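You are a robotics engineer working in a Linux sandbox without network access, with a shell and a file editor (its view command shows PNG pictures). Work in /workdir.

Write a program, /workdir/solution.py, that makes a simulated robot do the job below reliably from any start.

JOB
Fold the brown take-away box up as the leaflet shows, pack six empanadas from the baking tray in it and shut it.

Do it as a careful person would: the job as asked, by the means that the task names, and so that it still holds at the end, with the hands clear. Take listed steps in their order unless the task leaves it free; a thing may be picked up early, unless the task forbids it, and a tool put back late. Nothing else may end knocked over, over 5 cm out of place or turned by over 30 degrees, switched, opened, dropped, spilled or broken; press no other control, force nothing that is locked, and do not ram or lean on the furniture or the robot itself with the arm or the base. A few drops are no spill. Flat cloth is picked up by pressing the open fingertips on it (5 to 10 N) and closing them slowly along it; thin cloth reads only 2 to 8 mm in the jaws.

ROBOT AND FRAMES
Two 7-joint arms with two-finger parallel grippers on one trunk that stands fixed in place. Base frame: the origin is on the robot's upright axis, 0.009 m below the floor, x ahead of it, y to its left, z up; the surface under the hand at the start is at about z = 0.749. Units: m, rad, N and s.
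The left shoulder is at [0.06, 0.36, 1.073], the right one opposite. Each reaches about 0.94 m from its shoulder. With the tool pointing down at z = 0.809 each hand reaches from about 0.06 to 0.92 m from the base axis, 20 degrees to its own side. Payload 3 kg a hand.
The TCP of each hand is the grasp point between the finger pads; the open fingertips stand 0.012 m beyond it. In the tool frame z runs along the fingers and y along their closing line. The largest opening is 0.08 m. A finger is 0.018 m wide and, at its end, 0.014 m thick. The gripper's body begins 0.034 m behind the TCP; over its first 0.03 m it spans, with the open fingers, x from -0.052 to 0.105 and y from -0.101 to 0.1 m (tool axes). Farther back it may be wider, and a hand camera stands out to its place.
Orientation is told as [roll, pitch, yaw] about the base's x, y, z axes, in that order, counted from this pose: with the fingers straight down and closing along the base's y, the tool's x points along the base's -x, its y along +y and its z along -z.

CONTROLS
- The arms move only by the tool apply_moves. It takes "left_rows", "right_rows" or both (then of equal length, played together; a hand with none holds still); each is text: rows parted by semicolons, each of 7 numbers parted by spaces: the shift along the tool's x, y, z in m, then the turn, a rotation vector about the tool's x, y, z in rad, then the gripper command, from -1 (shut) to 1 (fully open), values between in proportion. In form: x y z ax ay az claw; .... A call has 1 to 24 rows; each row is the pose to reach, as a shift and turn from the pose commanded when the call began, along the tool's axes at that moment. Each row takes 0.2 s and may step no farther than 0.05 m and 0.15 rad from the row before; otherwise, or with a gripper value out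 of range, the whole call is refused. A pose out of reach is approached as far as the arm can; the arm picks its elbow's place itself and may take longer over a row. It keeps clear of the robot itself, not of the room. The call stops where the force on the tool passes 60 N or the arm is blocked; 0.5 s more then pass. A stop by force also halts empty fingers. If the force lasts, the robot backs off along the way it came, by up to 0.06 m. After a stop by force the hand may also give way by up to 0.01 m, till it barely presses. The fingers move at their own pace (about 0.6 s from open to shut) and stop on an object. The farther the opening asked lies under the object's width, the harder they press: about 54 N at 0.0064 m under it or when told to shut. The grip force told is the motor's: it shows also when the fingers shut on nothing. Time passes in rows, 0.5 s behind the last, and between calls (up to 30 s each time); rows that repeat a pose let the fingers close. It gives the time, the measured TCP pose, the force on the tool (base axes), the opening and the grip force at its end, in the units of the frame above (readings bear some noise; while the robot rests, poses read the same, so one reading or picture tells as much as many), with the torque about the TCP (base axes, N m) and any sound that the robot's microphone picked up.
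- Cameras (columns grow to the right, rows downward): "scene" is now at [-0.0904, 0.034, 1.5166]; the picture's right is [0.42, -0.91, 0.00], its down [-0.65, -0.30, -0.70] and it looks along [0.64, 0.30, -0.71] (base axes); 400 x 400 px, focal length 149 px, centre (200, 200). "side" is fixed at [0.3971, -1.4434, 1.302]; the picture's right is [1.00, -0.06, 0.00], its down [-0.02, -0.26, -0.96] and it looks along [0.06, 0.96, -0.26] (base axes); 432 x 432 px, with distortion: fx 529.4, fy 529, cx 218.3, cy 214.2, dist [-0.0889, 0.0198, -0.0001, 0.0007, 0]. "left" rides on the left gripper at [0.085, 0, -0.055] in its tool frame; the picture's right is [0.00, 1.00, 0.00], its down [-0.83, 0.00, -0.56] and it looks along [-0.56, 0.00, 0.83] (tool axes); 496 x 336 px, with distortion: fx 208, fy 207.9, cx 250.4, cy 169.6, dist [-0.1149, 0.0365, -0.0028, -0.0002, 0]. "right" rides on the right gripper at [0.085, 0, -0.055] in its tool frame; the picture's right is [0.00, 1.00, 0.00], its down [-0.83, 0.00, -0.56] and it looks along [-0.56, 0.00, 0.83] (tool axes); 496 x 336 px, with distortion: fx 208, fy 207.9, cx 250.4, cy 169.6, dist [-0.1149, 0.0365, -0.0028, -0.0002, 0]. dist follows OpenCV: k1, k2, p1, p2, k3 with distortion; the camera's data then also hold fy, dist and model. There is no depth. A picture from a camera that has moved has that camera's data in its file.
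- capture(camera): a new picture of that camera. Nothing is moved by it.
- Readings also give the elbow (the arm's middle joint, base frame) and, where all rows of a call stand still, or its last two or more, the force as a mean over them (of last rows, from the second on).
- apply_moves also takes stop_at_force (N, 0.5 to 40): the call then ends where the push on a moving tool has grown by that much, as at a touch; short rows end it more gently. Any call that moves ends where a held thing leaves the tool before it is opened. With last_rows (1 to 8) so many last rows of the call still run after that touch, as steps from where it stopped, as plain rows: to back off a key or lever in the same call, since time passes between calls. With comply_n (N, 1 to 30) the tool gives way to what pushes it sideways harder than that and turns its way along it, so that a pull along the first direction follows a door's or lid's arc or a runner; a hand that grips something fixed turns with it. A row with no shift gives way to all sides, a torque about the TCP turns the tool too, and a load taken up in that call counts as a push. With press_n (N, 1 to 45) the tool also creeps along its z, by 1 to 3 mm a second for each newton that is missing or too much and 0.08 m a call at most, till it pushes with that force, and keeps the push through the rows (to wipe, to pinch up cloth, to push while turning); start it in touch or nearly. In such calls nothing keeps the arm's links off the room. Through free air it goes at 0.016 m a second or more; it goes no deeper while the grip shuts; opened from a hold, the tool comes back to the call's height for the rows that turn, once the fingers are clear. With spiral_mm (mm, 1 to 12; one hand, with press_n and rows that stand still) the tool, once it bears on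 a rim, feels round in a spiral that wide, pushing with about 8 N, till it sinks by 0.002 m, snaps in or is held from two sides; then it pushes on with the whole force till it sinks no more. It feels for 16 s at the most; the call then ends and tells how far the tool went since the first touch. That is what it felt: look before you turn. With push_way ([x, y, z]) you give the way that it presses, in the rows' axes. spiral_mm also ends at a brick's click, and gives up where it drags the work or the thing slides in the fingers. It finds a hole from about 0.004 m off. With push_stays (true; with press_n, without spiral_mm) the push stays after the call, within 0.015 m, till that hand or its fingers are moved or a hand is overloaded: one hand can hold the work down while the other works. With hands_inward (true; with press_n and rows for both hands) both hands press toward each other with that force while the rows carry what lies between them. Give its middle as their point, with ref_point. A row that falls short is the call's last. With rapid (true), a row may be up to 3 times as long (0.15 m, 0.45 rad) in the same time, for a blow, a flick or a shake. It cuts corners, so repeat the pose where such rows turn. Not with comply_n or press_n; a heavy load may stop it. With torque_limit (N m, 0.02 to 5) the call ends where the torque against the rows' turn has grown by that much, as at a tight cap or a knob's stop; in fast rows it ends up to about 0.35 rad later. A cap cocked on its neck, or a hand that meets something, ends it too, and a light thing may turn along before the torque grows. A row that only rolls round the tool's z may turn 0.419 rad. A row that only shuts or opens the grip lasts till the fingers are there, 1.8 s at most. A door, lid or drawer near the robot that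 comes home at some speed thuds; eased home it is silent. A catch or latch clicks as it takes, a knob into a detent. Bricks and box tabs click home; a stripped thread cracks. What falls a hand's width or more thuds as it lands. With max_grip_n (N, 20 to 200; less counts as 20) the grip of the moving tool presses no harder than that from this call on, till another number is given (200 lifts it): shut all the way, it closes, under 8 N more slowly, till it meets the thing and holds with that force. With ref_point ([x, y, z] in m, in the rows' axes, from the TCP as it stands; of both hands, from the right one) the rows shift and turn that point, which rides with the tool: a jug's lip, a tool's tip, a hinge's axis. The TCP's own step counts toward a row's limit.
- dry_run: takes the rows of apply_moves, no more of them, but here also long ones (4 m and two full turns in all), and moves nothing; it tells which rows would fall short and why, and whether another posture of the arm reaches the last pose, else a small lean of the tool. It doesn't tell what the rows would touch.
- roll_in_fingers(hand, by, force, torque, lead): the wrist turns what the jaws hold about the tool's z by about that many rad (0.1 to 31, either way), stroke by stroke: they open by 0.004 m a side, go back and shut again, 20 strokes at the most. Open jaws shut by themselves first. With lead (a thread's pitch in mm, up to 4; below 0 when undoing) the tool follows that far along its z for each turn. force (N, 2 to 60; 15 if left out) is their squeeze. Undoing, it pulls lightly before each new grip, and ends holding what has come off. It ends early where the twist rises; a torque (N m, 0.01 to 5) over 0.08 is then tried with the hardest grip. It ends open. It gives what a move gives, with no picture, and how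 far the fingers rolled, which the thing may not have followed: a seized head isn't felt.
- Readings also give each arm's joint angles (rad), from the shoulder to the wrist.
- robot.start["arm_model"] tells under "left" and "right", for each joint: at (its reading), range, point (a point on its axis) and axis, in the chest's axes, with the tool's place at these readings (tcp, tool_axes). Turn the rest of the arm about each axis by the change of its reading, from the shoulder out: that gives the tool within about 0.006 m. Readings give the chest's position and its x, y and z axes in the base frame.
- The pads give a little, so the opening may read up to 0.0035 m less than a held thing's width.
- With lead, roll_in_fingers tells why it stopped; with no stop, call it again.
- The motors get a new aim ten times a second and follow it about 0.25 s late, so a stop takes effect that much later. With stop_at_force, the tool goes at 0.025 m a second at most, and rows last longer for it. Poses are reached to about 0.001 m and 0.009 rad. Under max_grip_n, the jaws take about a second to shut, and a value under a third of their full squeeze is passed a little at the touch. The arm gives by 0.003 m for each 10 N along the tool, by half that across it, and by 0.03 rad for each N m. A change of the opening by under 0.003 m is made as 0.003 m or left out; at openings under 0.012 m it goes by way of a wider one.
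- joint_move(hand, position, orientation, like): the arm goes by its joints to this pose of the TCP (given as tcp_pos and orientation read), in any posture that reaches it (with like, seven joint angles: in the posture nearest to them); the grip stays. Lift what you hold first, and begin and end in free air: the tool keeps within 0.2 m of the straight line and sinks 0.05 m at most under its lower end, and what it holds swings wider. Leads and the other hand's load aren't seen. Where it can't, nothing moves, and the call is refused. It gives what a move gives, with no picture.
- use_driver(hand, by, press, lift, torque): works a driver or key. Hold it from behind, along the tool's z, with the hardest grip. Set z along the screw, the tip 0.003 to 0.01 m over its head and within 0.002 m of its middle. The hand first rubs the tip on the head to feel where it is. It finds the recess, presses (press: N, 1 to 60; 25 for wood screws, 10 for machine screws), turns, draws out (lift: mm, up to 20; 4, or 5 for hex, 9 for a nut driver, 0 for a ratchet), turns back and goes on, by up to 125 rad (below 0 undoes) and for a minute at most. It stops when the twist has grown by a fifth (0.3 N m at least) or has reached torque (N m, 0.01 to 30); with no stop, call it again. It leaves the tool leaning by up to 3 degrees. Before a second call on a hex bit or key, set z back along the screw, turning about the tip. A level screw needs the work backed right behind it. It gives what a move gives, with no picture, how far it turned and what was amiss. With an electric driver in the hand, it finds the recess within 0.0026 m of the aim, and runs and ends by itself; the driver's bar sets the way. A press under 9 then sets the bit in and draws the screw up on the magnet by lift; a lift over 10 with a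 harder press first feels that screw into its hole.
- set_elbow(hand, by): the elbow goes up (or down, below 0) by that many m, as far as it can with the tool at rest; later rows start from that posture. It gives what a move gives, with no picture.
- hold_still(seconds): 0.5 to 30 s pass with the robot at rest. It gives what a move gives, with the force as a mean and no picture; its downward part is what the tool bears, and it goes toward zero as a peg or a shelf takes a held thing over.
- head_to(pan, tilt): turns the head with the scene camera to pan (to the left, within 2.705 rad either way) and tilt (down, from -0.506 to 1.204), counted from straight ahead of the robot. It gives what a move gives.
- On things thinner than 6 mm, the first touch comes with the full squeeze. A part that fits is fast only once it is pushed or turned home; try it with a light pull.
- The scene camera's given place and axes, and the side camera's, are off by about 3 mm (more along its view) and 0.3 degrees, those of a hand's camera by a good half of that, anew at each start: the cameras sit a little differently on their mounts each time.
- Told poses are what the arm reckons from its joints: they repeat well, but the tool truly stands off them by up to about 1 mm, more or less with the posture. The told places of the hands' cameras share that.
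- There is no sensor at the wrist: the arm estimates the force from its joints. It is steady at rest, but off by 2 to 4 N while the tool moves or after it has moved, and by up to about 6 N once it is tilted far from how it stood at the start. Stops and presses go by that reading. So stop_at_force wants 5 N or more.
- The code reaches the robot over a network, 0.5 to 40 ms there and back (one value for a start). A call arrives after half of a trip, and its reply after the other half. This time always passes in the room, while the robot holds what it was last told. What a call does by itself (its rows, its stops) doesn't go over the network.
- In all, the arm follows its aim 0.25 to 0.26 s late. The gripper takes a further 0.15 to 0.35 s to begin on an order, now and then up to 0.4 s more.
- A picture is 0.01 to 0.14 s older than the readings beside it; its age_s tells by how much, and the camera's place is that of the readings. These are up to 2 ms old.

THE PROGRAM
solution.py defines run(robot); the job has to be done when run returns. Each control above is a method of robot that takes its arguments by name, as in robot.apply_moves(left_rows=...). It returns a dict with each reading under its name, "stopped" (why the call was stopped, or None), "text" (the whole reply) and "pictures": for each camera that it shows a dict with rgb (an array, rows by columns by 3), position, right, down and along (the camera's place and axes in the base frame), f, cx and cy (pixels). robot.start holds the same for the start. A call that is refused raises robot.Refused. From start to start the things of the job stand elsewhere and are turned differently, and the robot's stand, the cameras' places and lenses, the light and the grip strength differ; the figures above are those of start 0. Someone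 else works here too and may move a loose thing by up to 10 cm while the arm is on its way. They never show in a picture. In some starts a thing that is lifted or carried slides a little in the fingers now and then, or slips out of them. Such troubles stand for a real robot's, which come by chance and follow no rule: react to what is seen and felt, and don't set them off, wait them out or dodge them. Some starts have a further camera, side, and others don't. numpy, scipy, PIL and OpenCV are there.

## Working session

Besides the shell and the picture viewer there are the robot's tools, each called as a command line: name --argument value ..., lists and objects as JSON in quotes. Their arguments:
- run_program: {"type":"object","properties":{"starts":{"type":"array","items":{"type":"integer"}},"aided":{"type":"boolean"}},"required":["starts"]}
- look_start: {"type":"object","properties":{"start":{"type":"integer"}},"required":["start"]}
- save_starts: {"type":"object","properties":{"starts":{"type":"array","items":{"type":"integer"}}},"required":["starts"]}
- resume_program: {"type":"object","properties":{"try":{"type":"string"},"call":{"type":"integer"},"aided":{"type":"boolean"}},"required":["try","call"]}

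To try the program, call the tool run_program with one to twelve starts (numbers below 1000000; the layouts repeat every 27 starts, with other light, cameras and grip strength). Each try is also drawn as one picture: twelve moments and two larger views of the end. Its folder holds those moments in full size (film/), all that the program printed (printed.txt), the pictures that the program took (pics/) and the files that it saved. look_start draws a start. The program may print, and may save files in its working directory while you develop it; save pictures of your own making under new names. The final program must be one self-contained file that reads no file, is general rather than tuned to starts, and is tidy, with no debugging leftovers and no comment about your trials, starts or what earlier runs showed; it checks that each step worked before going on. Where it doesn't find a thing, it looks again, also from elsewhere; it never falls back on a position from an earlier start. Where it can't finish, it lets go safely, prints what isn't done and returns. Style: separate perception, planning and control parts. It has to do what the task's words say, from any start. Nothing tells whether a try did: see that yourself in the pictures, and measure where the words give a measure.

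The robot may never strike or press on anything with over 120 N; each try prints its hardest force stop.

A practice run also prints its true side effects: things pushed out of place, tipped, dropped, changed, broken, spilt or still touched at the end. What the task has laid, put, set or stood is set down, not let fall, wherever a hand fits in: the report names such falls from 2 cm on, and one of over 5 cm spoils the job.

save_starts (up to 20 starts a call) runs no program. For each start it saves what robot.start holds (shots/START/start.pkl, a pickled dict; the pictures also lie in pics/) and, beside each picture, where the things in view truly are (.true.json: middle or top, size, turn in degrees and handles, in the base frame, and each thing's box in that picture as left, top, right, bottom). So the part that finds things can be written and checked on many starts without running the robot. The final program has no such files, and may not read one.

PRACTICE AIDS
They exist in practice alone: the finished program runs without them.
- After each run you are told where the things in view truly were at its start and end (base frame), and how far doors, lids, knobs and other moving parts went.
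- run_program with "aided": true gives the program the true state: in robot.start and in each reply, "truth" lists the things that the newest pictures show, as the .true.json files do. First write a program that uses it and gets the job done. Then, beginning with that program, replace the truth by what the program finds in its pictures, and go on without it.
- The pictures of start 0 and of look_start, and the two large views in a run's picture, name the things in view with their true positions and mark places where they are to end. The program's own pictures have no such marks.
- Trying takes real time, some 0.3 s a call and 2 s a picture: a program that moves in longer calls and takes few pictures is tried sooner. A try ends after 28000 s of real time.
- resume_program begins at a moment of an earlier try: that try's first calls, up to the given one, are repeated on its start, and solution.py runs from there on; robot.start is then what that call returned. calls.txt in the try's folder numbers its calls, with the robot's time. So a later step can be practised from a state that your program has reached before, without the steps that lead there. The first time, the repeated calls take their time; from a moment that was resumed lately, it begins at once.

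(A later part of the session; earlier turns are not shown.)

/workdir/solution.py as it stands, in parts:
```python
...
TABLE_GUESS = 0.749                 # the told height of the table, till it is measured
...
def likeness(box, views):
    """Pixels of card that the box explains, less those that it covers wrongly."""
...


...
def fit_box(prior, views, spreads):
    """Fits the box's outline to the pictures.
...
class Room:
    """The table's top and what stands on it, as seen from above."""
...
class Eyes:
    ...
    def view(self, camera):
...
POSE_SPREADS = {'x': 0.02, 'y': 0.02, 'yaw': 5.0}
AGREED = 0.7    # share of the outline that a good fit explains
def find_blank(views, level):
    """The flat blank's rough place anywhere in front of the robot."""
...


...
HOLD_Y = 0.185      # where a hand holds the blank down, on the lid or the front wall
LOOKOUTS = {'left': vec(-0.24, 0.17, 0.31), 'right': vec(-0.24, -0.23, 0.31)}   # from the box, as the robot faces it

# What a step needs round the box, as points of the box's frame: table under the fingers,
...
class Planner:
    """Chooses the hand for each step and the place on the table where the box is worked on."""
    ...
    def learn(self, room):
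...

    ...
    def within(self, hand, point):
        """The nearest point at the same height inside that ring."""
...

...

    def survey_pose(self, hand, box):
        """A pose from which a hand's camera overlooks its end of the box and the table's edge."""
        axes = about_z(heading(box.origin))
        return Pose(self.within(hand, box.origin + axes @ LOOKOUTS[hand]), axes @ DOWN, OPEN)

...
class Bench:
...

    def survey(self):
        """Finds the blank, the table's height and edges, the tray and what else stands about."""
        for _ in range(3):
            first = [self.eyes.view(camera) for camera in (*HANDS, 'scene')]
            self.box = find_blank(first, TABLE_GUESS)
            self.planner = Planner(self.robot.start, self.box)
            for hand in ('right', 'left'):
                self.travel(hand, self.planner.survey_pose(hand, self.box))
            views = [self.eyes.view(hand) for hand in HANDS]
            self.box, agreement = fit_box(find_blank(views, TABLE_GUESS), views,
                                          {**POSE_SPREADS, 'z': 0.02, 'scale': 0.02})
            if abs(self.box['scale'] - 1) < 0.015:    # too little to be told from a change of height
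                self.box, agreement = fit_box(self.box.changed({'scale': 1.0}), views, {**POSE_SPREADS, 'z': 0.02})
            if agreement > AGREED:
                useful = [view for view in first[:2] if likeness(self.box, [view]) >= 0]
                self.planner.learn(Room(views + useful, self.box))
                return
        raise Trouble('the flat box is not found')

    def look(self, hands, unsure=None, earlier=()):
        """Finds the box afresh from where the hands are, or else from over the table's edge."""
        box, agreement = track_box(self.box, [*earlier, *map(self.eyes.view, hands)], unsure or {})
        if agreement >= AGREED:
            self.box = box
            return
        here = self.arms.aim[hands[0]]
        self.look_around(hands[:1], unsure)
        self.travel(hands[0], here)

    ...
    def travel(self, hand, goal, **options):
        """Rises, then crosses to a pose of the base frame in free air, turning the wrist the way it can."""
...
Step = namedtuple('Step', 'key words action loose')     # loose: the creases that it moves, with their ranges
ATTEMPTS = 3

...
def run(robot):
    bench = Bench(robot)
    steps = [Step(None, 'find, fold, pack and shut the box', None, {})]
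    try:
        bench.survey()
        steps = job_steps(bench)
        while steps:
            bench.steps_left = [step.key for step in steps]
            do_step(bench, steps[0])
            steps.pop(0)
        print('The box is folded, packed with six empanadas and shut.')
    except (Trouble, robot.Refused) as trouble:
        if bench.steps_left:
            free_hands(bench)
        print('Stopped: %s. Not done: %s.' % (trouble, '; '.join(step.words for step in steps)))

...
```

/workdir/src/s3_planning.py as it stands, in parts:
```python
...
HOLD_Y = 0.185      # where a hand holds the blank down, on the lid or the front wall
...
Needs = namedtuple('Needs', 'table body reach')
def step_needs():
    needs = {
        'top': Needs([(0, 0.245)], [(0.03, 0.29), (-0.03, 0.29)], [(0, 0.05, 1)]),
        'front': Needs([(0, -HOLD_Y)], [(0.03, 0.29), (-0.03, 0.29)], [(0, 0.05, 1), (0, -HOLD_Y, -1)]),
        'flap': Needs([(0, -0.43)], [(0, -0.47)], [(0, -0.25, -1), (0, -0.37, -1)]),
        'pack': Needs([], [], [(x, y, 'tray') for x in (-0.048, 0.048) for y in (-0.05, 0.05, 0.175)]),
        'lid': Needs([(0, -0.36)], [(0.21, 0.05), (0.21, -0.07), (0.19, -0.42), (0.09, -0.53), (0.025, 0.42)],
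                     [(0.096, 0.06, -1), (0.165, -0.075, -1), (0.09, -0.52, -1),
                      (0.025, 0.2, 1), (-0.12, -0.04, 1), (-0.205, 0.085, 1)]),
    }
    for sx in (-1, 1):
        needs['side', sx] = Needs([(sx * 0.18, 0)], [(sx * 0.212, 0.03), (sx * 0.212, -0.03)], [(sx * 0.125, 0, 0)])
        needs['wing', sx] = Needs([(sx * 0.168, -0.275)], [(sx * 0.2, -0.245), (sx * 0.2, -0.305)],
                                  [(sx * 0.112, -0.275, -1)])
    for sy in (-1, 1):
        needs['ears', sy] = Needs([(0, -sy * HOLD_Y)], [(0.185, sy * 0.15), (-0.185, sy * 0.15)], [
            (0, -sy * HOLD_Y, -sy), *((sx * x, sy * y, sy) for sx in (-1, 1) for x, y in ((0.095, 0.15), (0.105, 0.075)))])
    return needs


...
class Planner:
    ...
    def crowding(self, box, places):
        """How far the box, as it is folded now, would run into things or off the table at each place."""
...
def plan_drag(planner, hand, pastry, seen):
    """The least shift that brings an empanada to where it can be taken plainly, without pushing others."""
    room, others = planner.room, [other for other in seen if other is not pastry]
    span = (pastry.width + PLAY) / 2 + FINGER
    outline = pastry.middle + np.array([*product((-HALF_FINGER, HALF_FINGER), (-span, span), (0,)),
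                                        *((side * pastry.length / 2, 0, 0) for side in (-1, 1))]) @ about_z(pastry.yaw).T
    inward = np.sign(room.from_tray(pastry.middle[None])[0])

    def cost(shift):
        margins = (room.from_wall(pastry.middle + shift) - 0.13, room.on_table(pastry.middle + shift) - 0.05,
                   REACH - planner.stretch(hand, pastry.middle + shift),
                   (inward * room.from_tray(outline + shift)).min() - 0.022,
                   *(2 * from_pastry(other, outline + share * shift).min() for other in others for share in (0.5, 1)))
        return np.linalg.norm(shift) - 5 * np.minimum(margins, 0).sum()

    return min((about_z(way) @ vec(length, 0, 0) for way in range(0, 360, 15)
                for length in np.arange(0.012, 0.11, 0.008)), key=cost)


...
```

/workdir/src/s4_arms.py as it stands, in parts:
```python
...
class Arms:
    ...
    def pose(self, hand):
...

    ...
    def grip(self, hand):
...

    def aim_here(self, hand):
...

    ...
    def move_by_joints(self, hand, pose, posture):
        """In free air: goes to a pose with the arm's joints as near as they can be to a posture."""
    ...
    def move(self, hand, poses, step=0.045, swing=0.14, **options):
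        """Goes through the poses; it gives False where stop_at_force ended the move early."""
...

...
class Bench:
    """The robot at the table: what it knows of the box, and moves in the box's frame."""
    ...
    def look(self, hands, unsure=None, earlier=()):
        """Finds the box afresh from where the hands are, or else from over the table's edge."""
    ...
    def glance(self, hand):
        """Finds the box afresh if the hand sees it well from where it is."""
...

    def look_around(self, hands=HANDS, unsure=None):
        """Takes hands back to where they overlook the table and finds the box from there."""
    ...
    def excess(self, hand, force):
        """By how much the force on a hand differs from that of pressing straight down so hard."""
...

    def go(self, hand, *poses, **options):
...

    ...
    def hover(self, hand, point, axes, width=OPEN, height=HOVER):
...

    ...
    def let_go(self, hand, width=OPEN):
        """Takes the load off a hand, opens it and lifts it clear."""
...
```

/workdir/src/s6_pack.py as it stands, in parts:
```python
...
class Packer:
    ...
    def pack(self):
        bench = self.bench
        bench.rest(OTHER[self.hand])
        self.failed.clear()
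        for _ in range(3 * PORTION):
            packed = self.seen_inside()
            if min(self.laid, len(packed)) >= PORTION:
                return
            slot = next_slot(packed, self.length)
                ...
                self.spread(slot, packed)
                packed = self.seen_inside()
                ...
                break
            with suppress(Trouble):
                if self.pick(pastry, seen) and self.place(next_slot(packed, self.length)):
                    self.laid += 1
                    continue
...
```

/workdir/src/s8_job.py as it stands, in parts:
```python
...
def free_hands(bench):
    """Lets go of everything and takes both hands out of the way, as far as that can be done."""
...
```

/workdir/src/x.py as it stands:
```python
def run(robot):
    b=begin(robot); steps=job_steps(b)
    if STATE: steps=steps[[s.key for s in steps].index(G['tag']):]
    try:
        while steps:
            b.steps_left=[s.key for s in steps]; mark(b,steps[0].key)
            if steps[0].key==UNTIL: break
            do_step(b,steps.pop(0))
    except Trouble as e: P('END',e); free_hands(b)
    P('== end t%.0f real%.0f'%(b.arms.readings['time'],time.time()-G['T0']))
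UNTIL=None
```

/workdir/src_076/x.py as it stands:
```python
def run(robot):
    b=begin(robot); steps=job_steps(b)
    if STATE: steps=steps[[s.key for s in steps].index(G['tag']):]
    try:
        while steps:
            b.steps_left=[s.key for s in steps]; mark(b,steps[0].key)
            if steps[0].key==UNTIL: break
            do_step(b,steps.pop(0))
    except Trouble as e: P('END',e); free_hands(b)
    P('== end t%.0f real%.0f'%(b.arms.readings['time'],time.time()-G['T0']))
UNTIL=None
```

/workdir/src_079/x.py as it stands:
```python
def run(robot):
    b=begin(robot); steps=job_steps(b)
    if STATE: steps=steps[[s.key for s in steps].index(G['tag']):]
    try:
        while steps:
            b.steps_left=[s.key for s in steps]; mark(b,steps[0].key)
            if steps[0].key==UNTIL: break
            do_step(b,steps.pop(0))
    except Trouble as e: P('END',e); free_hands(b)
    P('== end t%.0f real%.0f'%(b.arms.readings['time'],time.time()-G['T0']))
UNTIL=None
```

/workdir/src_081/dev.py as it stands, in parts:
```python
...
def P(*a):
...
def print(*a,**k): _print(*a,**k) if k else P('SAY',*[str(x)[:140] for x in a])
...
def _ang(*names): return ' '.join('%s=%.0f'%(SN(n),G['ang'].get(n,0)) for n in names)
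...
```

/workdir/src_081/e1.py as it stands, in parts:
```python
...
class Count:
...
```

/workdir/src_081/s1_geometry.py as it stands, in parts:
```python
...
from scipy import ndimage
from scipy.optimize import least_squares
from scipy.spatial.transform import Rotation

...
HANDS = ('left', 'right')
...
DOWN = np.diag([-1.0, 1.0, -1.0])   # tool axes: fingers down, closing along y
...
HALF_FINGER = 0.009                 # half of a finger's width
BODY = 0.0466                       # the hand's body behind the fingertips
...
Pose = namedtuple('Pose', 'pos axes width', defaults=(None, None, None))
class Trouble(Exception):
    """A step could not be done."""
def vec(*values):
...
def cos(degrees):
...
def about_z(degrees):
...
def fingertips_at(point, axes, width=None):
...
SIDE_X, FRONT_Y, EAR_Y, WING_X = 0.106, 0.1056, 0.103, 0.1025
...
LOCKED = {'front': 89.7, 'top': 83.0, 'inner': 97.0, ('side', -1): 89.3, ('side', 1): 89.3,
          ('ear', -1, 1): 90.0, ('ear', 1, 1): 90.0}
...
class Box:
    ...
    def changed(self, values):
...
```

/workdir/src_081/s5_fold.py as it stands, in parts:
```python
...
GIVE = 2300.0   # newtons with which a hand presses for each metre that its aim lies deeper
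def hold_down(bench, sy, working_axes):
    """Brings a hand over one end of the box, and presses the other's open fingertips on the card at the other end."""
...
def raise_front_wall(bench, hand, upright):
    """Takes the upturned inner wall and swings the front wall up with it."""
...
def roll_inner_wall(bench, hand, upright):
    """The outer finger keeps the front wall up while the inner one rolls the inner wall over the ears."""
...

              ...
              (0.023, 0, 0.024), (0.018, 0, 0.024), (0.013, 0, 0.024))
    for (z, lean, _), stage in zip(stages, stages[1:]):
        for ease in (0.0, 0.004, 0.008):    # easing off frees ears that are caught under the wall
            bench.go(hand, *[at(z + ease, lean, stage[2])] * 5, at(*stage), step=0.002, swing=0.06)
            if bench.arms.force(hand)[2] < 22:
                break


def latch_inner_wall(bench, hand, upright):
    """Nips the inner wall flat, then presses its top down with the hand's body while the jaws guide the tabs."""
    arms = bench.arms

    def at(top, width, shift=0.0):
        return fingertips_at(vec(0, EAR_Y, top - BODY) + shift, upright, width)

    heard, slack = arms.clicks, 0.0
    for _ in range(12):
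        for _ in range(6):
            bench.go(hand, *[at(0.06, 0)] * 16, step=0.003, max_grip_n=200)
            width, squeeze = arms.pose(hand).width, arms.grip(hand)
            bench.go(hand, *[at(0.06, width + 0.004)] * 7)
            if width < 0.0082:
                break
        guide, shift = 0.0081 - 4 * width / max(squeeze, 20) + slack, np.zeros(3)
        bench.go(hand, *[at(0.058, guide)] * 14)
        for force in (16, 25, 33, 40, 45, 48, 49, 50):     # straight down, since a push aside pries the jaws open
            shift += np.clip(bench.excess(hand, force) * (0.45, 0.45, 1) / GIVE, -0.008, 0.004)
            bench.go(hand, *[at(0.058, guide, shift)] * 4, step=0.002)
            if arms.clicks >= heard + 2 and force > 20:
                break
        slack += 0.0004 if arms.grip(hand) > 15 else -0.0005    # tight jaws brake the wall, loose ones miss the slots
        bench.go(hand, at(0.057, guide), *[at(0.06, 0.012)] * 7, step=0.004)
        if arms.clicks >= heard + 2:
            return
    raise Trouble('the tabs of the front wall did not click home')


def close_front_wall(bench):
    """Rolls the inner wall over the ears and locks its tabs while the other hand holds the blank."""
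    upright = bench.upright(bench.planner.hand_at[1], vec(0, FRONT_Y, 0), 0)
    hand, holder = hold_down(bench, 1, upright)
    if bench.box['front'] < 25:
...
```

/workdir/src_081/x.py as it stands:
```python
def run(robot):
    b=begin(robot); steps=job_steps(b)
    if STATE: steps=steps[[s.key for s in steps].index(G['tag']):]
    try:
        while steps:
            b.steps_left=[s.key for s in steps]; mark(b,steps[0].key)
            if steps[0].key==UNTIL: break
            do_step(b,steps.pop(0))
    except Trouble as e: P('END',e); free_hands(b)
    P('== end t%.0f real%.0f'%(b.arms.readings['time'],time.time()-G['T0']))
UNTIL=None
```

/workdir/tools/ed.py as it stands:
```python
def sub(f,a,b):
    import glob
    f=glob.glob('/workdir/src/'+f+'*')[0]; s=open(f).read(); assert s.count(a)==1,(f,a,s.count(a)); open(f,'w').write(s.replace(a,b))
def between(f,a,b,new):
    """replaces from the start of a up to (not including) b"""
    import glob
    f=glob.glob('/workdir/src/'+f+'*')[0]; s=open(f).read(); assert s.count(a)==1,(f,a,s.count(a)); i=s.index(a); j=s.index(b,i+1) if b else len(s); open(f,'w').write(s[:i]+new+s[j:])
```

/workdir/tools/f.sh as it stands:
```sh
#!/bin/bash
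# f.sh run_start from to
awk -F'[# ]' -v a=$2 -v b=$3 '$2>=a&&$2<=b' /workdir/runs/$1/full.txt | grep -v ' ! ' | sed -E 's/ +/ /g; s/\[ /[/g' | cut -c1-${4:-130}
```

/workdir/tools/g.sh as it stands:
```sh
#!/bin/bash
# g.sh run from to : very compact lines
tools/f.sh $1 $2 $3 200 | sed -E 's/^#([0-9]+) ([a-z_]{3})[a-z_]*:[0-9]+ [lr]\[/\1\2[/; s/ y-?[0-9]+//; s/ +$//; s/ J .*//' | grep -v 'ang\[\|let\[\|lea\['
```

```bash
cd /workdir; tools/l.sh 6 | sed -E 's/in[0-9](\([0-9]\))?[~+]* ?//g' | cut -c1-560
```

```text
--- 083_start20
1.0000 d[0 0 0] y0  |#8side,-1 -3 6 28 82 |#111side,1 0 11 34 80 |#220ears,1 |#246ears,-1 |#272 0 13 35 73 |#390front~~ CLICK#422 89 |#427wing,-1 slid [ 0.59 -0.01] -18  1 11 40 60 |#536wing,1 -0 10 44 60 |#641flap -1 9 40 83 |#741pack |#897lid 2 -3 bac:19(-0) -5 46,161 90 56 88 87 77; 48,154 90 80 88 88 95; 88 88 48,154 90 91 88 88 89; |#963 end t1389 real1480
--- 083_start22
1.0000 d[-1 0 0] y-0  |#8side,-1 -0 10 31 78 |#104side,1 slid [0.55 0.02 ] 19  -0 11 34 80 |#214ears,1 |#241ears,-1 |#267 1 12 31 67 |#373front~~ CLICK#442 93 |#447wing,-1 slid [0.55 0.03] 27  0 9 40 61 |#556wing,1 2 13 43 57 |#660flap 1 12 44 85 |#764pack |#927lid
#936 look 0.87 d[0 6 0] y-2 slid [0.55 0.01] 13  3 -3 bac:20(-0) -5 47,160 90 57 88 87 78; 46,156 90 80 88 88 95; 85 88 46,156 90 91 88 88 89; |#999 end t1500 real1616
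--- 083_start23
1.0000 d[ 0 -1 0] y0  |#8side,-1 -2 !#24:jog:60N -0 9 31 79 |#120side,1 1 11 36 81 |#220ears,1 |#246ears,-1 |#272 2 16 31 67 |#375front~~~ CLICK#414~ 92 |#420wing,-1 0 8 38 57 |#509wing,1 slid [0.48 0.01] 14  3 6 19 46 58 |#639flap -1 10 38 86 |#734pack |#900lid 3 -3 bac:16(-0) -1 47,159 90 57 88 87 79; 48,158 90 80 88 87 96; 88 88 48,158 90 91 88 88 89; |#967 end t1424 real1453
--- 083_start24
1.0000 d[ 1 -1 0] y-0  |#7side,1 1 10 32 78 |#118side,-1 slid [ 0.61 -0.03] -0  1 11 34 83 |#233ears,1 |#259ears,-1 |#285 1 13 35 76 |#407front~ CLICK#501 89 |#506wing,1 -1 9 43 57 |#615wing,-1 1 10 41 56 |#713flap -1 10 42 83 |#820pack |#1029lid 1 -1 bac:14(-0) 1 49,159 90 57 88 87 78; 49,153 90 79 88 88 96; W-:81(88) 88 49,153 90 90 88 88 90; |#1093 end t1604 real1804
--- 083_start25
1.0000 d[-2 -1 1] y1  |#8side,-1 -2 1 9 32 79 |#164side,1 slid [0.54 0.06] -4  1 4 15 36 80 |#339ears,1 |#365ears,-1 |#392 2 14 33 70 |#537front~~ !#572:latch_inner_wall:60N
#572 SAY Trying again to lock the front wall: stopped in row 4 (left hand): the force on the tool passed its limit at 60 N (the readings are from aft 46 !#597:roll_inner_wall:60N
#597 SAY Trying again to lock the front wall: stopped in row 9 (left hand): the force on the tool passed its limit at 60 N (the readings are from aft CLICK#633 90 |#638wing,-1 2 10 38 59 |#756wing,1 -0 6 18 42 59 |#900flap -1 9 42 86 |#1022pack |#1208lid 2 -2 bac:18(-0) -4 46,161 90 56 88 87 76; 47,146 90 80 88 88 96; 84 88 47,146 90 91 88 88 90; |#1277 end t1979 real2197
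--- 083_start39
1.0000 d[ 1 -2 -1] y0  |#8side,-1 -0 11 32 77 |#141side,1 slid [ 0.46 -0.31] -8  -1 9 33 77 |#289ears,1 slid [ 0.48 -0.26] 1  |#323ears,-1 |#351 slid [ 0.46 -0.32 ] -8  2 16 35 74 |#512front~~ CLICK#558 92 |#563wing,-1 1 10 37 56 |#692wing,1 slid [ 0.45 -0.32] -10  -1 11 43 56 |#826flap -2 10 41 83 |#959pack 
#1087 pick False r0.85 W43.1 w43.1 g3.0 z9.7 
#1142 pick False r0.88 W43.4 w42.5 g1.2 z9.6 |#1172lid 1 -2 bac:18(-0) -4 45,161 90 56 87 87 78; 45,156 90 79 87 88 95; W-:82(88) 88 45,156 90 90 88 88 90; |#1238 end t1932 real2145
```

```bash
cd /workdir && python tools/latch.py '08[23]*' | cut -c5-; tools/g.sh 083_start25 554 572; tools/g.sh 083_start25 584 597 | grep -v "hov\|mov\|res\["
```

```text
start12 [c7.0 g6 w7.5 y2 z37 t84 CC]
start14 [c6.8 g8 w8.0 y3 z35 t84 CC]
start15 [c7.5 g46 w7.4 y0 z48 t58] [c7.4 g30 w7.7 y0 z41 t86 CC]
start16 [c6.6 g6 w8.8 y1 z51 t71] [c6.1 g12 w7.7 y5 z42 t84 CC]
start18 [c7.4 g8 w9.0 y0 z41 t88 CC]
start21 [c6.7 g6 w7.7 y3 z30 t85 CC]
start20 [c7.5 g49 w7.7 y1 z33 t83 CC]
start22 [c7.1 g53 w7.5 y2 z52 t58] [c7.6 g10 w9.5 y0 z49 t71] [c6.9 g21 w7.8 y0 z46 t77] [c7.8 g53 w7.8 y5 z40 t84 CC]
start23 [c7.7 g61 w8.2 y2 z45 t85 CC]
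start24 [c7.4 g8 w9.1 y2 z50 t71] [c6.9 g33 w7.6 y1 z49 t67] [c7.3 g34 w7.6 y0 z48 t68] [c7.1 g43 w7.6 y1 z48 t64] [c8.1 g6 w8.9 y0 z49 t71] [c6.9 g9 w7.8 y3 z39 t84 CC]
start25 [c7.2 g7 w7.9 y1 z31 t84 CC]
start39 [c6.9 g7 w9.2 y1 z49 t71] [c6.1 g9 w7.9 y4 z34 t84 CC]
554rol[0 95 66] t-12.3 F[-8 4 22] w32.7/32.0 g1 top=8 inn=85 fro=92 E++=101 E-+=101
555rol[1 93 65] t-5.4 F[-16 8 41] w31.7/32.0 g0 top=11 inn=88
556rol[1 93 61] t-4.8 F[-7 5 33] w32.0/32.0 g0 top=10 inn=99 fro=91 E++=98 E-+=98
557rol[2 92 55] t-4.3 F[-1 2 17] w33.0/32.0 g0 inn=106 top=12 E++=91 E-+=91
558rol[2 93 49] t-0.5 F[-3 1 22] w28.1/28.0 g4 inn=114 top=18
559rol[2 93 48] t-0.8 F[-2 -1 4] w34.7/28.0 g1 d[2 1 1] top=16 fro=90
560rol[1 95 45] t0.1 F[-1 0 10] w28.4/28.0 g2 d[1 3 1] inn=120 top=18 E++=90 E-+=90
561rol[1 99 44] t-0.2 F[0 -2 1] w24.8/24.0 g2 d[1 5 1] inn=124 top=21
562rol[1 96 36] t0.0 F[1 -1 4] w23.1/24.0 g7 d[1 1 1] inn=128 top=24
563rol[1 96 33] t-0.2 F[-1 0 8] w23.8/24.0 g3 d[0 1 1] inn=127 top=27
564rol[1 95 28] t-0.2 F[-1 1 10] w23.8/24.0 g3 top=30
565lat[0 103 26] t0.1 F[0 -2 4] w7.3/0.0 g28 d[-1 0 1] inn=123 top=56 bac=-1 lid=1
566lat[1 102 26] t0.1 F[0 1 1] w10.6/11.3 g4 d[0 2 1] top=52 bac=-0 lid=0 E+-=89
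567lat[0 102 25] t0.3 F[-1 1 4] w7.3/7.0 g32 d[-1 0 1] top=56
568lat[1 102 25] t0.2 F[-4 3 17] w7.6/7.0 g32 d[0 0 1]
569lat[1 102 25] t0.1 F[-3 1 25] w7.6/7.0 g32 inn=122 top=57
570lat[1 102 25] t0.0 F[-6 3 32] w7.6/7.0 g32
571lat[1 102 25] t-0.1 F[-5 2 39] w7.6/7.0 g32 inn=121 top=58
572lat[1 102 23] t0.2 F[1 0 3] w7.6/7.0 g26 d[0 0 1] inn=120 top=59
#572 SAY Trying again to lock the front wall: stopped in row 4 (left hand): the force on the tool passed its limit at 60 N (the readings are from aft
584hol[0 186 150] t0.3 F[-5 -3 0] w79.5/80.0 g0
585hol[0 -186 150] t0.1 F[0 0 -1] w79.5/80.0 g0
#586 look 0.98 d[-1 -2 1] top 46(32) inn 44(74)
587hol[0 -185 21] t-0.4 F[1 -1 1] w79.5/80.0 g0
588hol[1 -184 15] t-0.1 F[-5 -6 27] w79.9/80.0 g0 d[0 -2 1]
589rol[0 200 67] t-35.0 F[3 1 -1] w41.6/42.0 g0
590rol[0 100 74] t-34.3 F[-2 6 20] w40.3/42.0 g0 top=28 inn=65 fro=84 E++=98 E-+=95
591rol[0 95 68] t-11.7 F[-3 5 24] w32.0/32.0 g0 top=27 inn=70 fro=85 E++=92 E-+=90
592rol[1 95 68] t-11.4 F[-3 6 24] w32.3/32.0 g0
593rol[0 95 68] t-11.7 F[-4 4 25] w32.0/32.0 g0 E++=91
594rol[1 91 66] t-3.6 F[-8 2 42] w31.7/32.0 g0 d[0 -2 1] top=25 inn=76 fro=88 E++=95 E-+=94
595rol[1 91 66] t-3.6 F[-10 3 41] w32.0/32.0 g0 E++=93 E-+=92
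596rol[1 91 66] t-3.5 F[-8 4 42] w32.0/32.0 g0 top=26 fro=87 E++=92
597rol[2 92 65] t1.2 F[2 0 2] w28.1/28.0 g0 d[2 -3 1] top=31 inn=80 fro=86 E++=89 E-+=89
#597 SAY Trying again to lock the front wall: stopped in row 9 (left hand): the force on the tool passed its limit at 60 N (the readings are from aft
```

```bash
cd /workdir && python - <<'E'
import glob,re
for d in sorted(glob.glob('runs/08[123]*')):
    L=[re.sub(' +',' ',l.replace('[','[ ')) for l in open(d+'/full.txt') if 'roll_inne' in l and ' ! ' not in l]
    st={};o=[]
    for l in L[1:]:
        st.update(re.findall(r'(\S+)=(-?\d+)',l)); fz=int(re.search(r'F\[ (-?\d+) (-?\d+) (-?\d+)\]',l)[3])
        o.append('%d'%fz+('(f%s E%s t%s i%s)'%(st.get('fro'),st.get('E++'),st.get('top'),st.get('inn')) if fz>30 else ''))
    print(d[9:],' '.join(o)[:200])
E
```

```text
start1 1 27 17 23 16 24 13 16 0 5 6
start10 2 28 15 19 6 16 3 4 5 6
start11 2 17 28 13 16 0 7 6 4
start12 0 14 31(f92 E99 t11 i87) 24 14 18 21 14 -1 9
start8 4 23 12 20 24 2 11 1 2 5 7 9
start9 2 14 30 11 2 2 8 12 2 8 9
start12 0 17 33(f92 E97 t10 i87) 23 12 17 22 0 5 0 7 6
start14 2 16 34(f92 E100 t11 i88) 25 10 4 8 11 1 8 9
start15 2 26 19 14 6 14 2 6 6 7
start16 1 14 30 16 5 11 2 2 10 9
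start18 2 25 20 25 15 4 13 17 10 7
start21 1 24 17 18 4 11 8 1 6 7
start20 2 14 17 19 4 7 7 7
start22 2 18 36(f92 E100 t12 i89) 21 4 19 0 14 8 11
start23 3 30 17 22 17 23 -1 12 2 3 5 2
start24 2 21 40(f93 E103 t14 i76) 34(f93 E103 t15 i80) 7 19 23 3 7 5 5
start25 2 22 41(f92 E101 t11 i88) 33(f91 E98 t10 i99) 17 22 4 10 1 4 8 10 -1 20 24 24 25 42(f88 E95 t25 i76) 41(f88 E93 t25 i76) 42(f87 E92 t26 i76) 2 0 17 23 23 24 41(f88 E94 t26 i76) 42(f86 E91 t26 i78) 41(
start39 0 13 28 24 15 4 12 12 0 7 10
```

```bash
cd /workdir && cat > /tmp/e.py <<'E'
exec(open('/workdir/tools/ed.py').read())
between('s5',"    for (z, lean, _), stage in zip(stages, stages[1:]):",None,'''    for (z, lean, _), stage in zip(stages, stages[1:]):
        # Ears that are caught under the wall come free as the hand eases off, or brings the front wall up to them.
        for ease, y, enough in ((0, 0.108, 22), (0.004, 0.108, 22), (0.008, 0.108, 32), (0.008, 0.106, 32),
                                (0.008, 0.104, 32)):
            bench.go(hand, *[at(z + ease, lean, stage[2], y)] * 5, at(*stage, y), step=0.002, swing=0.06)
            if bench.arms.force(hand)[2] < enough:
                break


def latch_inner_wall(bench, hand, upright):
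    """Nips the inner wall flat, then presses its top down with the hand's body while the jaws guide the tabs."""
    arms = bench.arms
    both_tabs = arms.clicks + 2

    def at(top, width, shift=0.0):
        return fingertips_at(vec(0, EAR_Y, top - BODY) + shift, upright, width)

    def nip():
        """It gives the opening at which the jaws then just guide the wall."""
        for _ in range(6):
            bench.go(hand, *[at(0.06, 0)] * 16, step=0.003, max_grip_n=200)
            width, squeeze = arms.pose(hand).width, arms.grip(hand)
            bench.go(hand, *[at(0.06, width + 0.004)] * 7)
            if width < 0.0082:
                break
        return 0.0081 - 4 * width / max(squeeze, 20)

    def press(guide):
        """Straight down, since a push aside pries the jaws open."""
        shift = np.zeros(3)
        bench.go(hand, *[at(0.058, guide)] * 14)
        for force in (16, 25, 33, 40, 45, 48, 49, 50):
            shift += np.clip(bench.excess(hand, force) * (0.45, 0.45, 1) / GIVE, -0.008, 0.004)
            bench.go(hand, *[at(0.058, guide, shift)] * 4, step=0.002)
            if arms.clicks >= both_tabs and force > 20:
                break

    slack, stops = 0.0, 0
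    for _ in range(14):
        try:
            press(nip() + slack)
        except Trouble:
            stops += 1
            if stops > 3:
                raise
        slack += 0.0004 if arms.grip(hand) > 15 else -0.0005    # tight jaws brake the wall, loose ones miss the slots
        bench.go(hand, at(0.057, None), *[at(0.06, 0.012)] * 7, step=0.004)
        if arms.clicks >= both_tabs:
            return
    raise Trouble('the tabs of the front wall did not click home')


def close_front_wall(bench):
    """Rolls the inner wall over the ears and locks its tabs while the other hand holds the blank."""
    hand = bench.planner.hand_at[1]
    if bench.box['front'] < 80:     # it springs back unless it is locked
        upright = bench.upright(hand, vec(0, FRONT_Y, 0), 0)
        _, holder = hold_down(bench, 1, upright)
        if bench.box['front'] < 25:
            raise_front_wall(bench, hand, upright)
        bench.box = bench.box.changed({'front': 50.0, 'top': 35.0, 'inner': 70.0})
        roll_inner_wall(bench, hand, upright)
        latch_inner_wall(bench, hand, upright)
        bench.box = bench.box.changed(LOCKED)
        bench.let_go(hand)
        bench.let_go(holder)
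        bench.look([hand], {'front': (0, 100)})
    if bench.box['front'] < 75:
        raise Trouble('the front wall does not stay up')
    bench.box = bench.box.changed({**LOCKED, 'locked': tuple(LOCKED)})
    bench.glance(hand)
''')
E
python /tmp/e.py; sed -n '/#572/,/#640/p' runs/083_start25/log.txt | grep -E "around|look" | cut -c1-120; cat > src/x4.py <<'E'
UNTIL=('wing',-1)
_begin=begin
def begin(robot):
    b=_begin(robot); NC[0]=572
    for h in HANDS: b.arms.aim_here(h)
    b.resting=set(); b.box=b.box.changed({'front': 50.0, 'top': 35.0, 'inner': 70.0})
    free_hands(b); b.look_around(HANDS,{'front': (0, 92), 'inner': (0, 96)}); P('est',b.box['front'],b.box['inner'],_ang('front','top','inner'))
    return b
E
python tools/build.py src/x4.py 083_start25 537
```

```text
#583 around  0.98 d[-1 -1  1] y-0
#586 look 0.98 d[-1 -2  1] y-0 top 46(32) inn 44(74)
#607 around  0.97 d[-1 -2  1] y0
#610 look 0.98 d[ 0 -3  1] y-0 inn 59(74)
#637 look 0.99 d[-2 -2  1] y0 fro 90(90) S+ 91(80)
#644 look 0.98 d[0 0 1] y-0 W- 2(0)
#679 look 0.97 d[0 0 1] y-0 W- 10(9)
#742 look 0.98 d[0 0 1] y0 W- 38(38)
#756 look 0.94 d[0 0 1] y-0 W- 59(59)
#760 look 0.94 d[-1  0  1] y0 W+ -0(0)
#789 look 0.96 d[0 0 1] y0 W+ 6(7)
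#825 look 0.82 d[0 0 1] y-0 W+ 18(20)
#884 look 0.86 d[ 0 -1  1] y0 W+ 42(44)
#900 look 0.90 d[ 0 -1  1] y0 W+ 59(58)
#905 look 0.97 d[ 0 -1  1] y0 fla -1(0)
#939 look 0.95 d[0 0 1] y0 fla 9(11)
#1004 look 0.92 d[0 0 1] y-0 fla 42(43)
#1022 look 0.98 d[-1 -1  1] y-0 fla 86(86)
#1027 look 0.98 d[0 1 1] y-0
#1055 look 0.83 0.98 d[0 1 1] y-0
#1083 look 0.84 0.98 d[0 1 1] y-0
#1091 look 0.98 d[-1  1  1] y0
#1122 look 0.88 0.97 d[-1  1  1] y-0
#1146 look 0.98 0.97 d[-1  0  1] y0
#1174 look 0.94 0.97 d[0 1 1] y0
#1182 look 0.98 d[0 1 1] y-0
#1207 look 0.96 0.97 d[0 1 1] y-0
#1213 look 0.99 d[ 1 -1  1] y-0 bac 2(-0) lid -2(0)
#1230 look 0.99 d[ 0 -1  1] y0 bac 18(-0) lid -4(-2)
#1275 around  0.99 d[-1 -1  1] y-0
#1277 look 1.00 d[-1 -1  1] y-0 W- 84(88) W+ 88(88)
```

resume_program --try "083_start25" --call 572 --aided true

```text
start 25: the program crashed; ended at 829 s after 1 calls; force stops 1, the hardest at 60 N; side effects: order box front is still touched; order box inner is still touched; order box lid is still touched; order box roll is still touched; picture: runs/084_start25/film.png
truly, at the start (base frame, m): brown take-away box middle [0.614, 0.123, 0.739], turned 176.0 degrees; empanada middle [0.458, 0.462, 0.754], turned -167.0 degrees; brown take-away box inside top [0.614, 0.121, 0.74], turned 176.0 degrees; empanada middle [0.53, 0.571, 0.754], turned -169.0 degrees; empanada middle [0.554, 0.49, 0.754], turned -162.0 degrees; empanada middle [0.65, 0.517, 0.754], turned -166.0 degrees; empanada middle [0.626, 0.599, 0.754], turned -161.0 degrees; empanada middle [0.435, 0.543, 0.754], turned -160.0 degrees; baking tray middle [0.542, 0.53, 0.743], turned -74.0 degrees; brown take-away box back wall middle [0.605, -0.009, 0.739], turned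 to -0.0 degrees (shut 90.0, open 0.0); brown take-away box right back ear middle [0.473, 0.001, 0.739], turned to 0.0 degrees (shut 90.0, open 0.0); brown take-away box right side middle [0.482, 0.133, 0.739], turned to 0.0 degrees (shut 90.0, open 0.0); brown take-away box lid middle [0.595, -0.136, 0.739], turned to 0.0 degrees (shut 90.0, open 0.0); brown take-away box right lid wing middle [0.472, -0.131, 0.739], turned to 0.0 degrees (shut 90.0, open 0.0); brown take-away box right front ear middle [0.492, 0.264, 0.739], turned to -0.0 degrees (shut 90.0, open 0.0); brown take-away box left back ear middle [0.737, -0.018, 0.739], turned to 0.0 degrees (shut 90.0, open 0.0)
truly, at the end (base frame, m): brown take-away box middle [0.516, 0.032, 0.739], turned 179.0 degrees; empanada middle [0.458, 0.462, 0.754], turned -167.0 degrees; brown take-away box inside top [0.516, 0.03, 0.74], turned 179.0 degrees; empanada middle [0.53, 0.571, 0.754], turned -169.0 degrees; empanada middle [0.554, 0.49, 0.754], turned -162.0 degrees; empanada middle [0.65, 0.517, 0.754], turned -166.0 degrees; empanada middle [0.626, 0.599, 0.754], turned -161.0 degrees; empanada middle [0.435, 0.543, 0.754], turned -160.0 degrees; brown take-away box front wall middle [0.517, 0.137, 0.765], turned to 90.4 degrees (shut 90.0, open 0.0); brown take-away box inner wall middle [0.517, 0.132, 0.769], turned to 120.4 degrees (shut 90.0, open 0.0); brown take-away box wall top middle [0.517, 0.134, 0.793], turned to 59.3 degrees (shut 90.0, open 0.0); brown take-away box back wall middle [0.515, -0.1, 0.739], turned to -0.1 degrees (shut 90.0, open 0.0); brown take-away box left front ear middle [0.595, 0.134, 0.766], turned to 89.9 degrees (shut 90.0, open 0.0); brown take-away box lid middle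 [0.514, -0.228, 0.739], turned to 0.1 degrees (shut 90.0, open 0.0); brown take-away box right front ear middle [0.439, 0.135, 0.766], turned to 89.9 degrees (shut 90.0, open 0.0); brown take-away box left back ear middle [0.594, -0.072, 0.766], turned to 89.3 degrees (shut 90.0, open 0.0)
truly, parts that move: brown take-away box back wall turns from 90 (shut) to 0 (open) degrees: -0 at the start, -0.9 to 0.2 on the way, -0.1 at the end; brown take-away box right back ear turns from 90 (shut) to 0 (open) degrees: 0 at the start, -3.1 to 155.4 on the way, 89.4 at the end; brown take-away box right side turns from 90 (shut) to 0 (open) degrees: 0 at the start, 0 to 137.3 on the way, 76.9 at the end; brown take-away box lid turns from 90 (shut) to 0 (open) degrees: 0 at the start, 0 to 0.7 on the way, 0.1 at the end; brown take-away box right lid wing turns from 90 (shut) to 0 (open) degrees: 0 at the start, 0 to 0.1 on the way, 0.1 at the end; brown take-away box right front ear turns from 90 (shut) to 0 (open) degrees: -0 at the start, -3.1 to 153.7 on the way, 89.9 at the end; brown take-away box left back ear turns from 90 (shut) to 0 (open) degrees: 0 at the start, -2 to 155 on the way, 89.3 at the end; brown take-away box inner wall turns from 90 (shut) to 0 (open) degrees: -0 at the start, -0 to 129.1 on the way, 120.4 at the end
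Traceback (most recent call last):
  File "solution.py", line 1956, in run
    bench.survey()
    ~~~~~~~~~~~~^^
  File "solution.py", line 2007, in wrapped
    try: r=old(*a,**k)
           ~~~^^^^^^^^
  File "solution.py", line 996, in survey
    first = [self.eyes.view(camera) for camera in (*HANDS, 'scene')]
             ~~~~~~~~~~~~~~^^^^^^^^
  File "solution.py", line 2009, in wrapped
    fn(r,*a,**k); return r
    ~~^^^^^^^^^^
  File "solution.py", line 2012, in _view
    b=G['bench']; v.n=NC[0]
      ~^^^^^^^^^
KeyError: 'bench'
```

```bash
cd /workdir && cat > /tmp/e.py <<'E'
exec(open('/workdir/tools/ed.py').read())
sub('s5',"    if bench.box['front'] < 80:     # it springs back unless it is locked\n","    if bench.arms.clicks < 2 or bench.box['front'] < 75:\n")
E
python /tmp/e.py; cat src/x.py src/x4.py > /tmp/x5.py; python tools/build.py /tmp/x5.py 083_start25 537
```

```text
(no output)
```

resume_program --try "083_start25" --call 572 --aided true

```text
start 25: the program ran to its end; ended at 1093 s after 171 calls; force stops 1, the hardest at 60 N; side effects: none; picture: runs/085_start25/film.png
truly, at the start (base frame, m): brown take-away box middle [0.614, 0.123, 0.739], turned 176.0 degrees; empanada middle [0.458, 0.462, 0.754], turned -167.0 degrees; brown take-away box inside top [0.614, 0.121, 0.74], turned 176.0 degrees; empanada middle [0.53, 0.571, 0.754], turned -169.0 degrees; empanada middle [0.554, 0.49, 0.754], turned -162.0 degrees; empanada middle [0.65, 0.517, 0.754], turned -166.0 degrees; empanada middle [0.626, 0.599, 0.754], turned -161.0 degrees; empanada middle [0.435, 0.543, 0.754], turned -160.0 degrees; baking tray middle [0.542, 0.53, 0.743], turned -74.0 degrees; brown take-away box back wall middle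 [0.605, -0.009, 0.739], turned to -0.0 degrees (shut 90.0, open 0.0); brown take-away box right back ear middle [0.473, 0.001, 0.739], turned to 0.0 degrees (shut 90.0, open 0.0); brown take-away box right side middle [0.482, 0.133, 0.739], turned to 0.0 degrees (shut 90.0, open 0.0); brown take-away box lid middle [0.595, -0.136, 0.739], turned to 0.0 degrees (shut 90.0, open 0.0); brown take-away box right lid wing middle [0.472, -0.131, 0.739], turned to 0.0 degrees (shut 90.0, open 0.0); brown take-away box right front ear middle [0.492, 0.264, 0.739], turned to -0.0 degrees (shut 90.0, open 0.0); brown take-away box left back ear middle [0.737, -0.018, 0.739], turned to 0.0 degrees (shut 90.0, open 0.0)
truly, at the end (base frame, m): brown take-away box middle [0.504, 0.047, 0.739], turned 177.0 degrees; empanada middle [0.458, 0.462, 0.754], turned -167.0 degrees; brown take-away box inside top [0.504, 0.046, 0.74], turned 177.0 degrees; empanada middle [0.53, 0.571, 0.754], turned -169.0 degrees; empanada middle [0.554, 0.49, 0.754], turned -162.0 degrees; empanada middle [0.65, 0.517, 0.754], turned -166.0 degrees; empanada middle [0.626, 0.599, 0.754], turned -161.0 degrees; empanada middle [0.435, 0.543, 0.754], turned -160.0 degrees; brown take-away box left lid wing middle [0.604, -0.222, 0.757], turned to 57.4 degrees (shut 90.0, open 0.0); brown take-away box lid middle [0.49, -0.212, 0.739], turned to 0.0 degrees (shut 90.0, open 0.0); brown take-away box left back ear middle [0.577, -0.06, 0.766], turned to 89.2 degrees (shut 90.0, open 0.0); brown take-away box lid flap middle [0.484, -0.335, 0.739], turned to 0.2 degrees (shut 90.0, open 0.0); brown take-away box back wall middle [0.497, -0.085, 0.739], turned to -0.0 degrees (shut 90.0, open 0.0);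 baking tray middle [0.542, 0.53, 0.743], turned -74.0 degrees; brown take-away box right lid wing middle [0.367, -0.209, 0.739], turned to 0.2 degrees (shut 90.0, open 0.0); brown take-away box right back ear middle [0.421, -0.052, 0.766], turned to 89.1 degrees (shut 90.0, open 0.0)
truly, parts that move: brown take-away box back wall turns from 90 (shut) to 0 (open) degrees: -0 at the start, -2.6 to -0 on the way, -0 at the end; brown take-away box right back ear turns from 90 (shut) to 0 (open) degrees: 0 at the start, 0 to 89.2 on the way, 89.1 at the end; brown take-away box right side turns from 90 (shut) to 0 (open) degrees: 0 at the start, 0 to 88.9 on the way, 88.9 at the end; brown take-away box lid turns from 90 (shut) to 0 (open) degrees: 0 at the start, 0 to 1.7 on the way, 0 at the end; brown take-away box right lid wing turns from 90 (shut) to 0 (open) degrees: 0 at the start, 0 to 0.2 on the way, 0.2 at the end; brown take-away box right front ear turns from 90 (shut) to 0 (open) degrees: -0 at the start, -0 to 96.3 on the way, 89.6 at the end; brown take-away box left back ear turns from 90 (shut) to 0 (open) degrees: 0 at the start, 0 to 89.3 on the way, 89.2 at the end; brown take-away box front wall turns from 90 (shut) to 0 (open) degrees: 90.4 at the start, 52.2 to 90.7 on the way, 89.5 at the end
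```

```bash
cd /workdir && tools/l.sh 1 | cut -c1-200; tools/g.sh 085_start25 573 640 | grep "rol\["; python tools/latch.py '085*'
```

```text
--- 085_start25
#573 ! let_go 1091 stops so far: 1, the hardest at 60 N
#583 est 52.8816898584961 53.97382237487408 fro=52 top=31 inn=74 |#583front~~ CLICK#615 88 |#620wing,1 0 11 42 56 |#743wing,-1 |#743 end t1093 real319
589rol[-1 199 67] t-35.5 F[2 2 0] w41.9/42.0 g0 d[0 -1 1]
590rol[0 99 75] t-34.9 F[-3 5 17] w40.9/42.0 g0 top=28 inn=65 fro=85 E++=100 E-+=96
591rol[0 94 68] t-12.2 F[-3 5 24] w31.4/32.0 g0 top=26 inn=69 fro=86 E++=93 E-+=92
592rol[0 95 68] t-12.0 F[-2 4 24] w31.7/32.0 g0 E++=92
593rol[-1 94 68] t-12.1 F[-5 2 24] w31.7/32.0 g0 top=27 E++=91 E-+=90
594rol[0 90 66] t-4.1 F[-10 1 41] w31.4/32.0 g0 top=26 inn=75 fro=89 E++=95 E-+=94
595rol[0 91 66] t-3.9 F[-9 4 40] w31.7/32.0 g0 top=27 fro=87 E++=92 E-+=91
596rol[0 91 66] t-4.0 F[-8 3 40] w31.7/32.0 g0 E-+=91
597rol[0 89 66] t-3.9 F[-11 3 42] w31.7/32.0 g0 d[1 -1 1] inn=73 fro=90 E-+=92
598rol[1 89 58] t-5.1 F[-2 3 21] w32.0/32.0 g0 top=20 inn=92 fro=91
599rol[1 92 50] t-1.2 F[1 -2 1] w23.4/28.0 g16 d[0 -2 1] top=30 inn=108 fro=89 E++=90 E-+=90
600rol[1 93 44] t-0.1 F[0 -4 4] w28.7/28.0 g1 d[0 -1 1] inn=105 top=39
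601rol[0 95 39] t0.3 F[-1 -2 1] w24.1/24.0 g2 d[-1 0 1] inn=108 top=44
602rol[1 96 36] t-0.3 F[1 -2 2] w23.8/24.0 g1 d[-1 2 1] inn=109 top=45
603rol[0 96 30] t-0.3 F[1 0 4] w24.1/24.0 g1 inn=111 top=46
604rol[0 97 25] t-0.3 F[0 0 3] w24.1/24.0 g1 d[-1 3 1] inn=113 top=46
```

```bash
cd /workdir && cat > /tmp/e.py <<'E'
exec(open('/workdir/tools/ed.py').read())
between('s4',"    def survey(self):","    def look(self",'''    def survey(self):
        """Finds the blank, the table's height and edges, the tray and what else stands about."""
        *first_shifts, last_shift = LOOKOUT_SHIFTS
        for shift in first_shifts:
            try:
                return self.survey_from(shift)
            except Trouble as trouble:
                print('Looking again from elsewhere: %s' % trouble)
        return self.survey_from(last_shift)

    def survey_from(self, shift):
        first = [self.eyes.view(camera) for camera in (*HANDS, 'scene')]
        self.box = find_blank(first, TABLE_GUESS)
        self.planner = Planner(self.robot.start, self.box)
        for hand in ('right', 'left'):
            self.travel(hand, self.planner.survey_pose(hand, self.box, shift))
        views = [self.eyes.view(hand) for hand in HANDS]
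        spreads = {**POSE_SPREADS, 'z': 0.02}
        self.box, agreement = fit_box(find_blank(views, TABLE_GUESS), views, {**spreads, 'scale': 0.02})
        if abs(self.box['scale'] - 1) < 0.015:    # too little to be told from a change of height
            self.box, agreement = fit_box(self.box.changed({'scale': 1.0}), views, spreads)
        if agreement < AGREED:
            raise Trouble('the flat box is not found')
        useful = [view for view in first[:2] if likeness(self.box, [view]) >= 0]
        self.planner.learn(Room(views + useful, self.box))

''')
sub('s3',"def survey_pose(self, hand, box):","def survey_pose(self, hand, box, shift):")
sub('s3',"self.within(hand, box.origin + axes @ LOOKOUTS[hand])","self.within(hand, box.origin + axes @ (LOOKOUTS[hand] + shift))")
sub('s3',"""LOOKOUTS = {'left': vec(-0.24, 0.17, 0.31), 'right': vec(-0.24, -0.23, 0.31)}   # from the box, as the robot faces it
""","""
# Where the hands overlook the table, counted from the box as the robot faces it, and other places to try.
LOOKOUTS = {'left': vec(-0.24, 0.17, 0.31), 'right': vec(-0.24, -0.23, 0.31)}
LOOKOUT_SHIFTS = ((0, 0, 0), (0, 0.1, 0.06), (0.06, -0.1, 0.12))
""")
sub('s8',"ATTEMPTS = 3","ATTEMPTS = 4")
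sub('s8',"    except (Trouble, robot.Refused) as trouble:\n        if bench","    except Exception as trouble:    # whatever went wrong, the hands are to let go\n        if bench")
E
python /tmp/e.py; python tools/build.py; cat > tools/lint.py <<'E'
import ast,re,collections
s=open('/workdir/solution.py').read(); t=ast.parse(s)
print(len(s.splitlines()),'lines')
for i,l in enumerate(s.splitlines(),1):
    if len(l)>120 or l!=l.rstrip(): print(i,len(l),l.strip()[:125])
used=collections.Counter([n.id for n in ast.walk(t) if isinstance(n,ast.Name) and isinstance(n.ctx,ast.Load)]+[n.attr for n in ast.walk(t) if isinstance(n,ast.Attribute) and isinstance(n.ctx,ast.Load)])
for n in ast.walk(t):
    names=[n.name] if isinstance(n,(ast.FunctionDef,ast.ClassDef)) else [n.id] if isinstance(n,ast.Name) and isinstance(n.ctx,ast.Store) else [n.attr] if isinstance(n,ast.Attribute) and isinstance(n.ctx,ast.Store) else [n.asname or n.name] if isinstance(n,ast.alias) else []
    for x in names:
        if not used[x] and x not in('_','run') and not x.startswith('__'): print('unused',x,n.lineno)
    if isinstance(n,ast.FunctionDef):
        u={m.id for m in ast.walk(n) if isinstance(m,ast.Name) and isinstance(m.ctx,ast.Load)}
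        for x in [a.arg for a in n.args.args]+[m.id for m in ast.walk(n) if isinstance(m,ast.Name) and isinstance(m.ctx,ast.Store)]:
            if x not in u and x not in('_','self'): print('unused local',n.name,x)
import builtins
defined={n.id for n in ast.walk(t) if isinstance(n,ast.Name) and isinstance(n.ctx,ast.Store)}|{n.name for n in ast.walk(t) if isinstance(n,(ast.FunctionDef,ast.ClassDef,ast.ExceptHandler))}|{n.arg for n in ast.walk(t) if isinstance(n,ast.arg)}|{n.asname or n.name for n in ast.walk(t) if isinstance(n,ast.alias)}|set(dir(builtins))
print('undefined',{n.id for n in ast.walk(t) if isinstance(n,ast.Name)}-defined)
E
python tools/lint.py
```

```text
1976 lines
657 123 (0, -sy * HOLD_Y, -sy), *((sx * x, sy * y, sy) for sx in (-1, 1) for x, y in ((0.095, 0.15), (0.105, 0.075)))])
781 121 cost = self.crowding(box, ways.reshape(-1, 3)).reshape(len(bows), -1).sum(1) + 0.1 * np.linalg.norm(bows, axis=1)
845 121 *((side * pastry.length / 2, 0, 0) for side in (-1, 1))]) @ about_z(pastry.yaw).T
929 122 self.move_by_joints(hand, self.pose(hand), [pan + twist * np.cos(lift), lift * np.cos(twist), 0, *others])
unused least_squares 14
undefined set()
```

```bash
cd /workdir && cat > /tmp/e.py <<'E'
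exec(open('/workdir/tools/ed.py').read())
sub('s1',"from scipy.optimize import least_squares\n","")
between('s3',"        needs['ears', sy] = Needs(","    return needs","""        at_ears = [(sx * x, sy * y, sy) for sx in (-1, 1) for x, y in ((0.095, 0.15), (0.105, 0.075))]
        needs['ears', sy] = Needs([(0, -sy * HOLD_Y)], [(0.185, sy * 0.15), (-0.185, sy * 0.15)],
                                  [(0, -sy * HOLD_Y, -sy), *at_ears])
""")
between('s3',"        cost = self.crowding(box, ways.reshape(-1, 3))","\n\nPORTION","""        crowding = self.crowding(box, ways.reshape(-1, 3)).reshape(len(bows), -1).sum(1)
        way = ways[np.argmin(crowding + 0.1 * np.linalg.norm(bows, axis=1))]
        return [box.changed(dict(zip(('x', 'y', 'yaw'), stage))) for stage in way]
""")
between('s3',"    outline = pastry.middle + np.array([*product((-HALF_FINGER","    inward = np.sign","""    fingers = list(product((-HALF_FINGER, HALF_FINGER), (-span, span), (0,)))
    ends = [(side * pastry.length / 2, 0, 0) for side in (-1, 1)]
    outline = pastry.middle + np.array(fingers + ends) @ about_z(pastry.yaw).T
""")
sub('s4',"""            with suppress(Trouble):
                self.move_by_joints(hand, self.pose(hand), [pan + twist * np.cos(lift), lift * np.cos(twist), 0, *others])
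""","""            posture = [pan + twist * np.cos(lift), lift * np.cos(twist), 0, *others]
            with suppress(Trouble):
                self.move_by_joints(hand, self.pose(hand), posture)
""")
E
python /tmp/e.py; python tools/build.py; python tools/lint.py; cat > src/x2.py <<'E'
def run(robot):
    b=G['bench']=Bench(Count(robot))
    for s in LOOKOUT_SHIFTS:
        try: b.survey_from(s); P('sv',b.box.origin,'%.1f'%b.box['yaw'],b.planner.room.tray,b.planner.room.half)
        except Trouble as e: P('sv fail',e)
    free_hands(b)
    for h in HANDS:
        b.hover(h,(0,0),DOWN); pos,axes,w=b.arms.aim[h]
        try: b.arms.move(h,[Pose(pos,about_z(a*(1 if h=='left' else -1))@axes) for a in range(30,331,30)])
        except Trouble as e: P('stuck',np.round(b.arms.readings[h+'_joint angles'],1))
        free_hands(b); P('rest',b.resting,np.round(b.arms.readings[h+'_joint angles'],1))
E
python tools/build.py src/x2.py
```

```text
1979 lines
undefined set()
```

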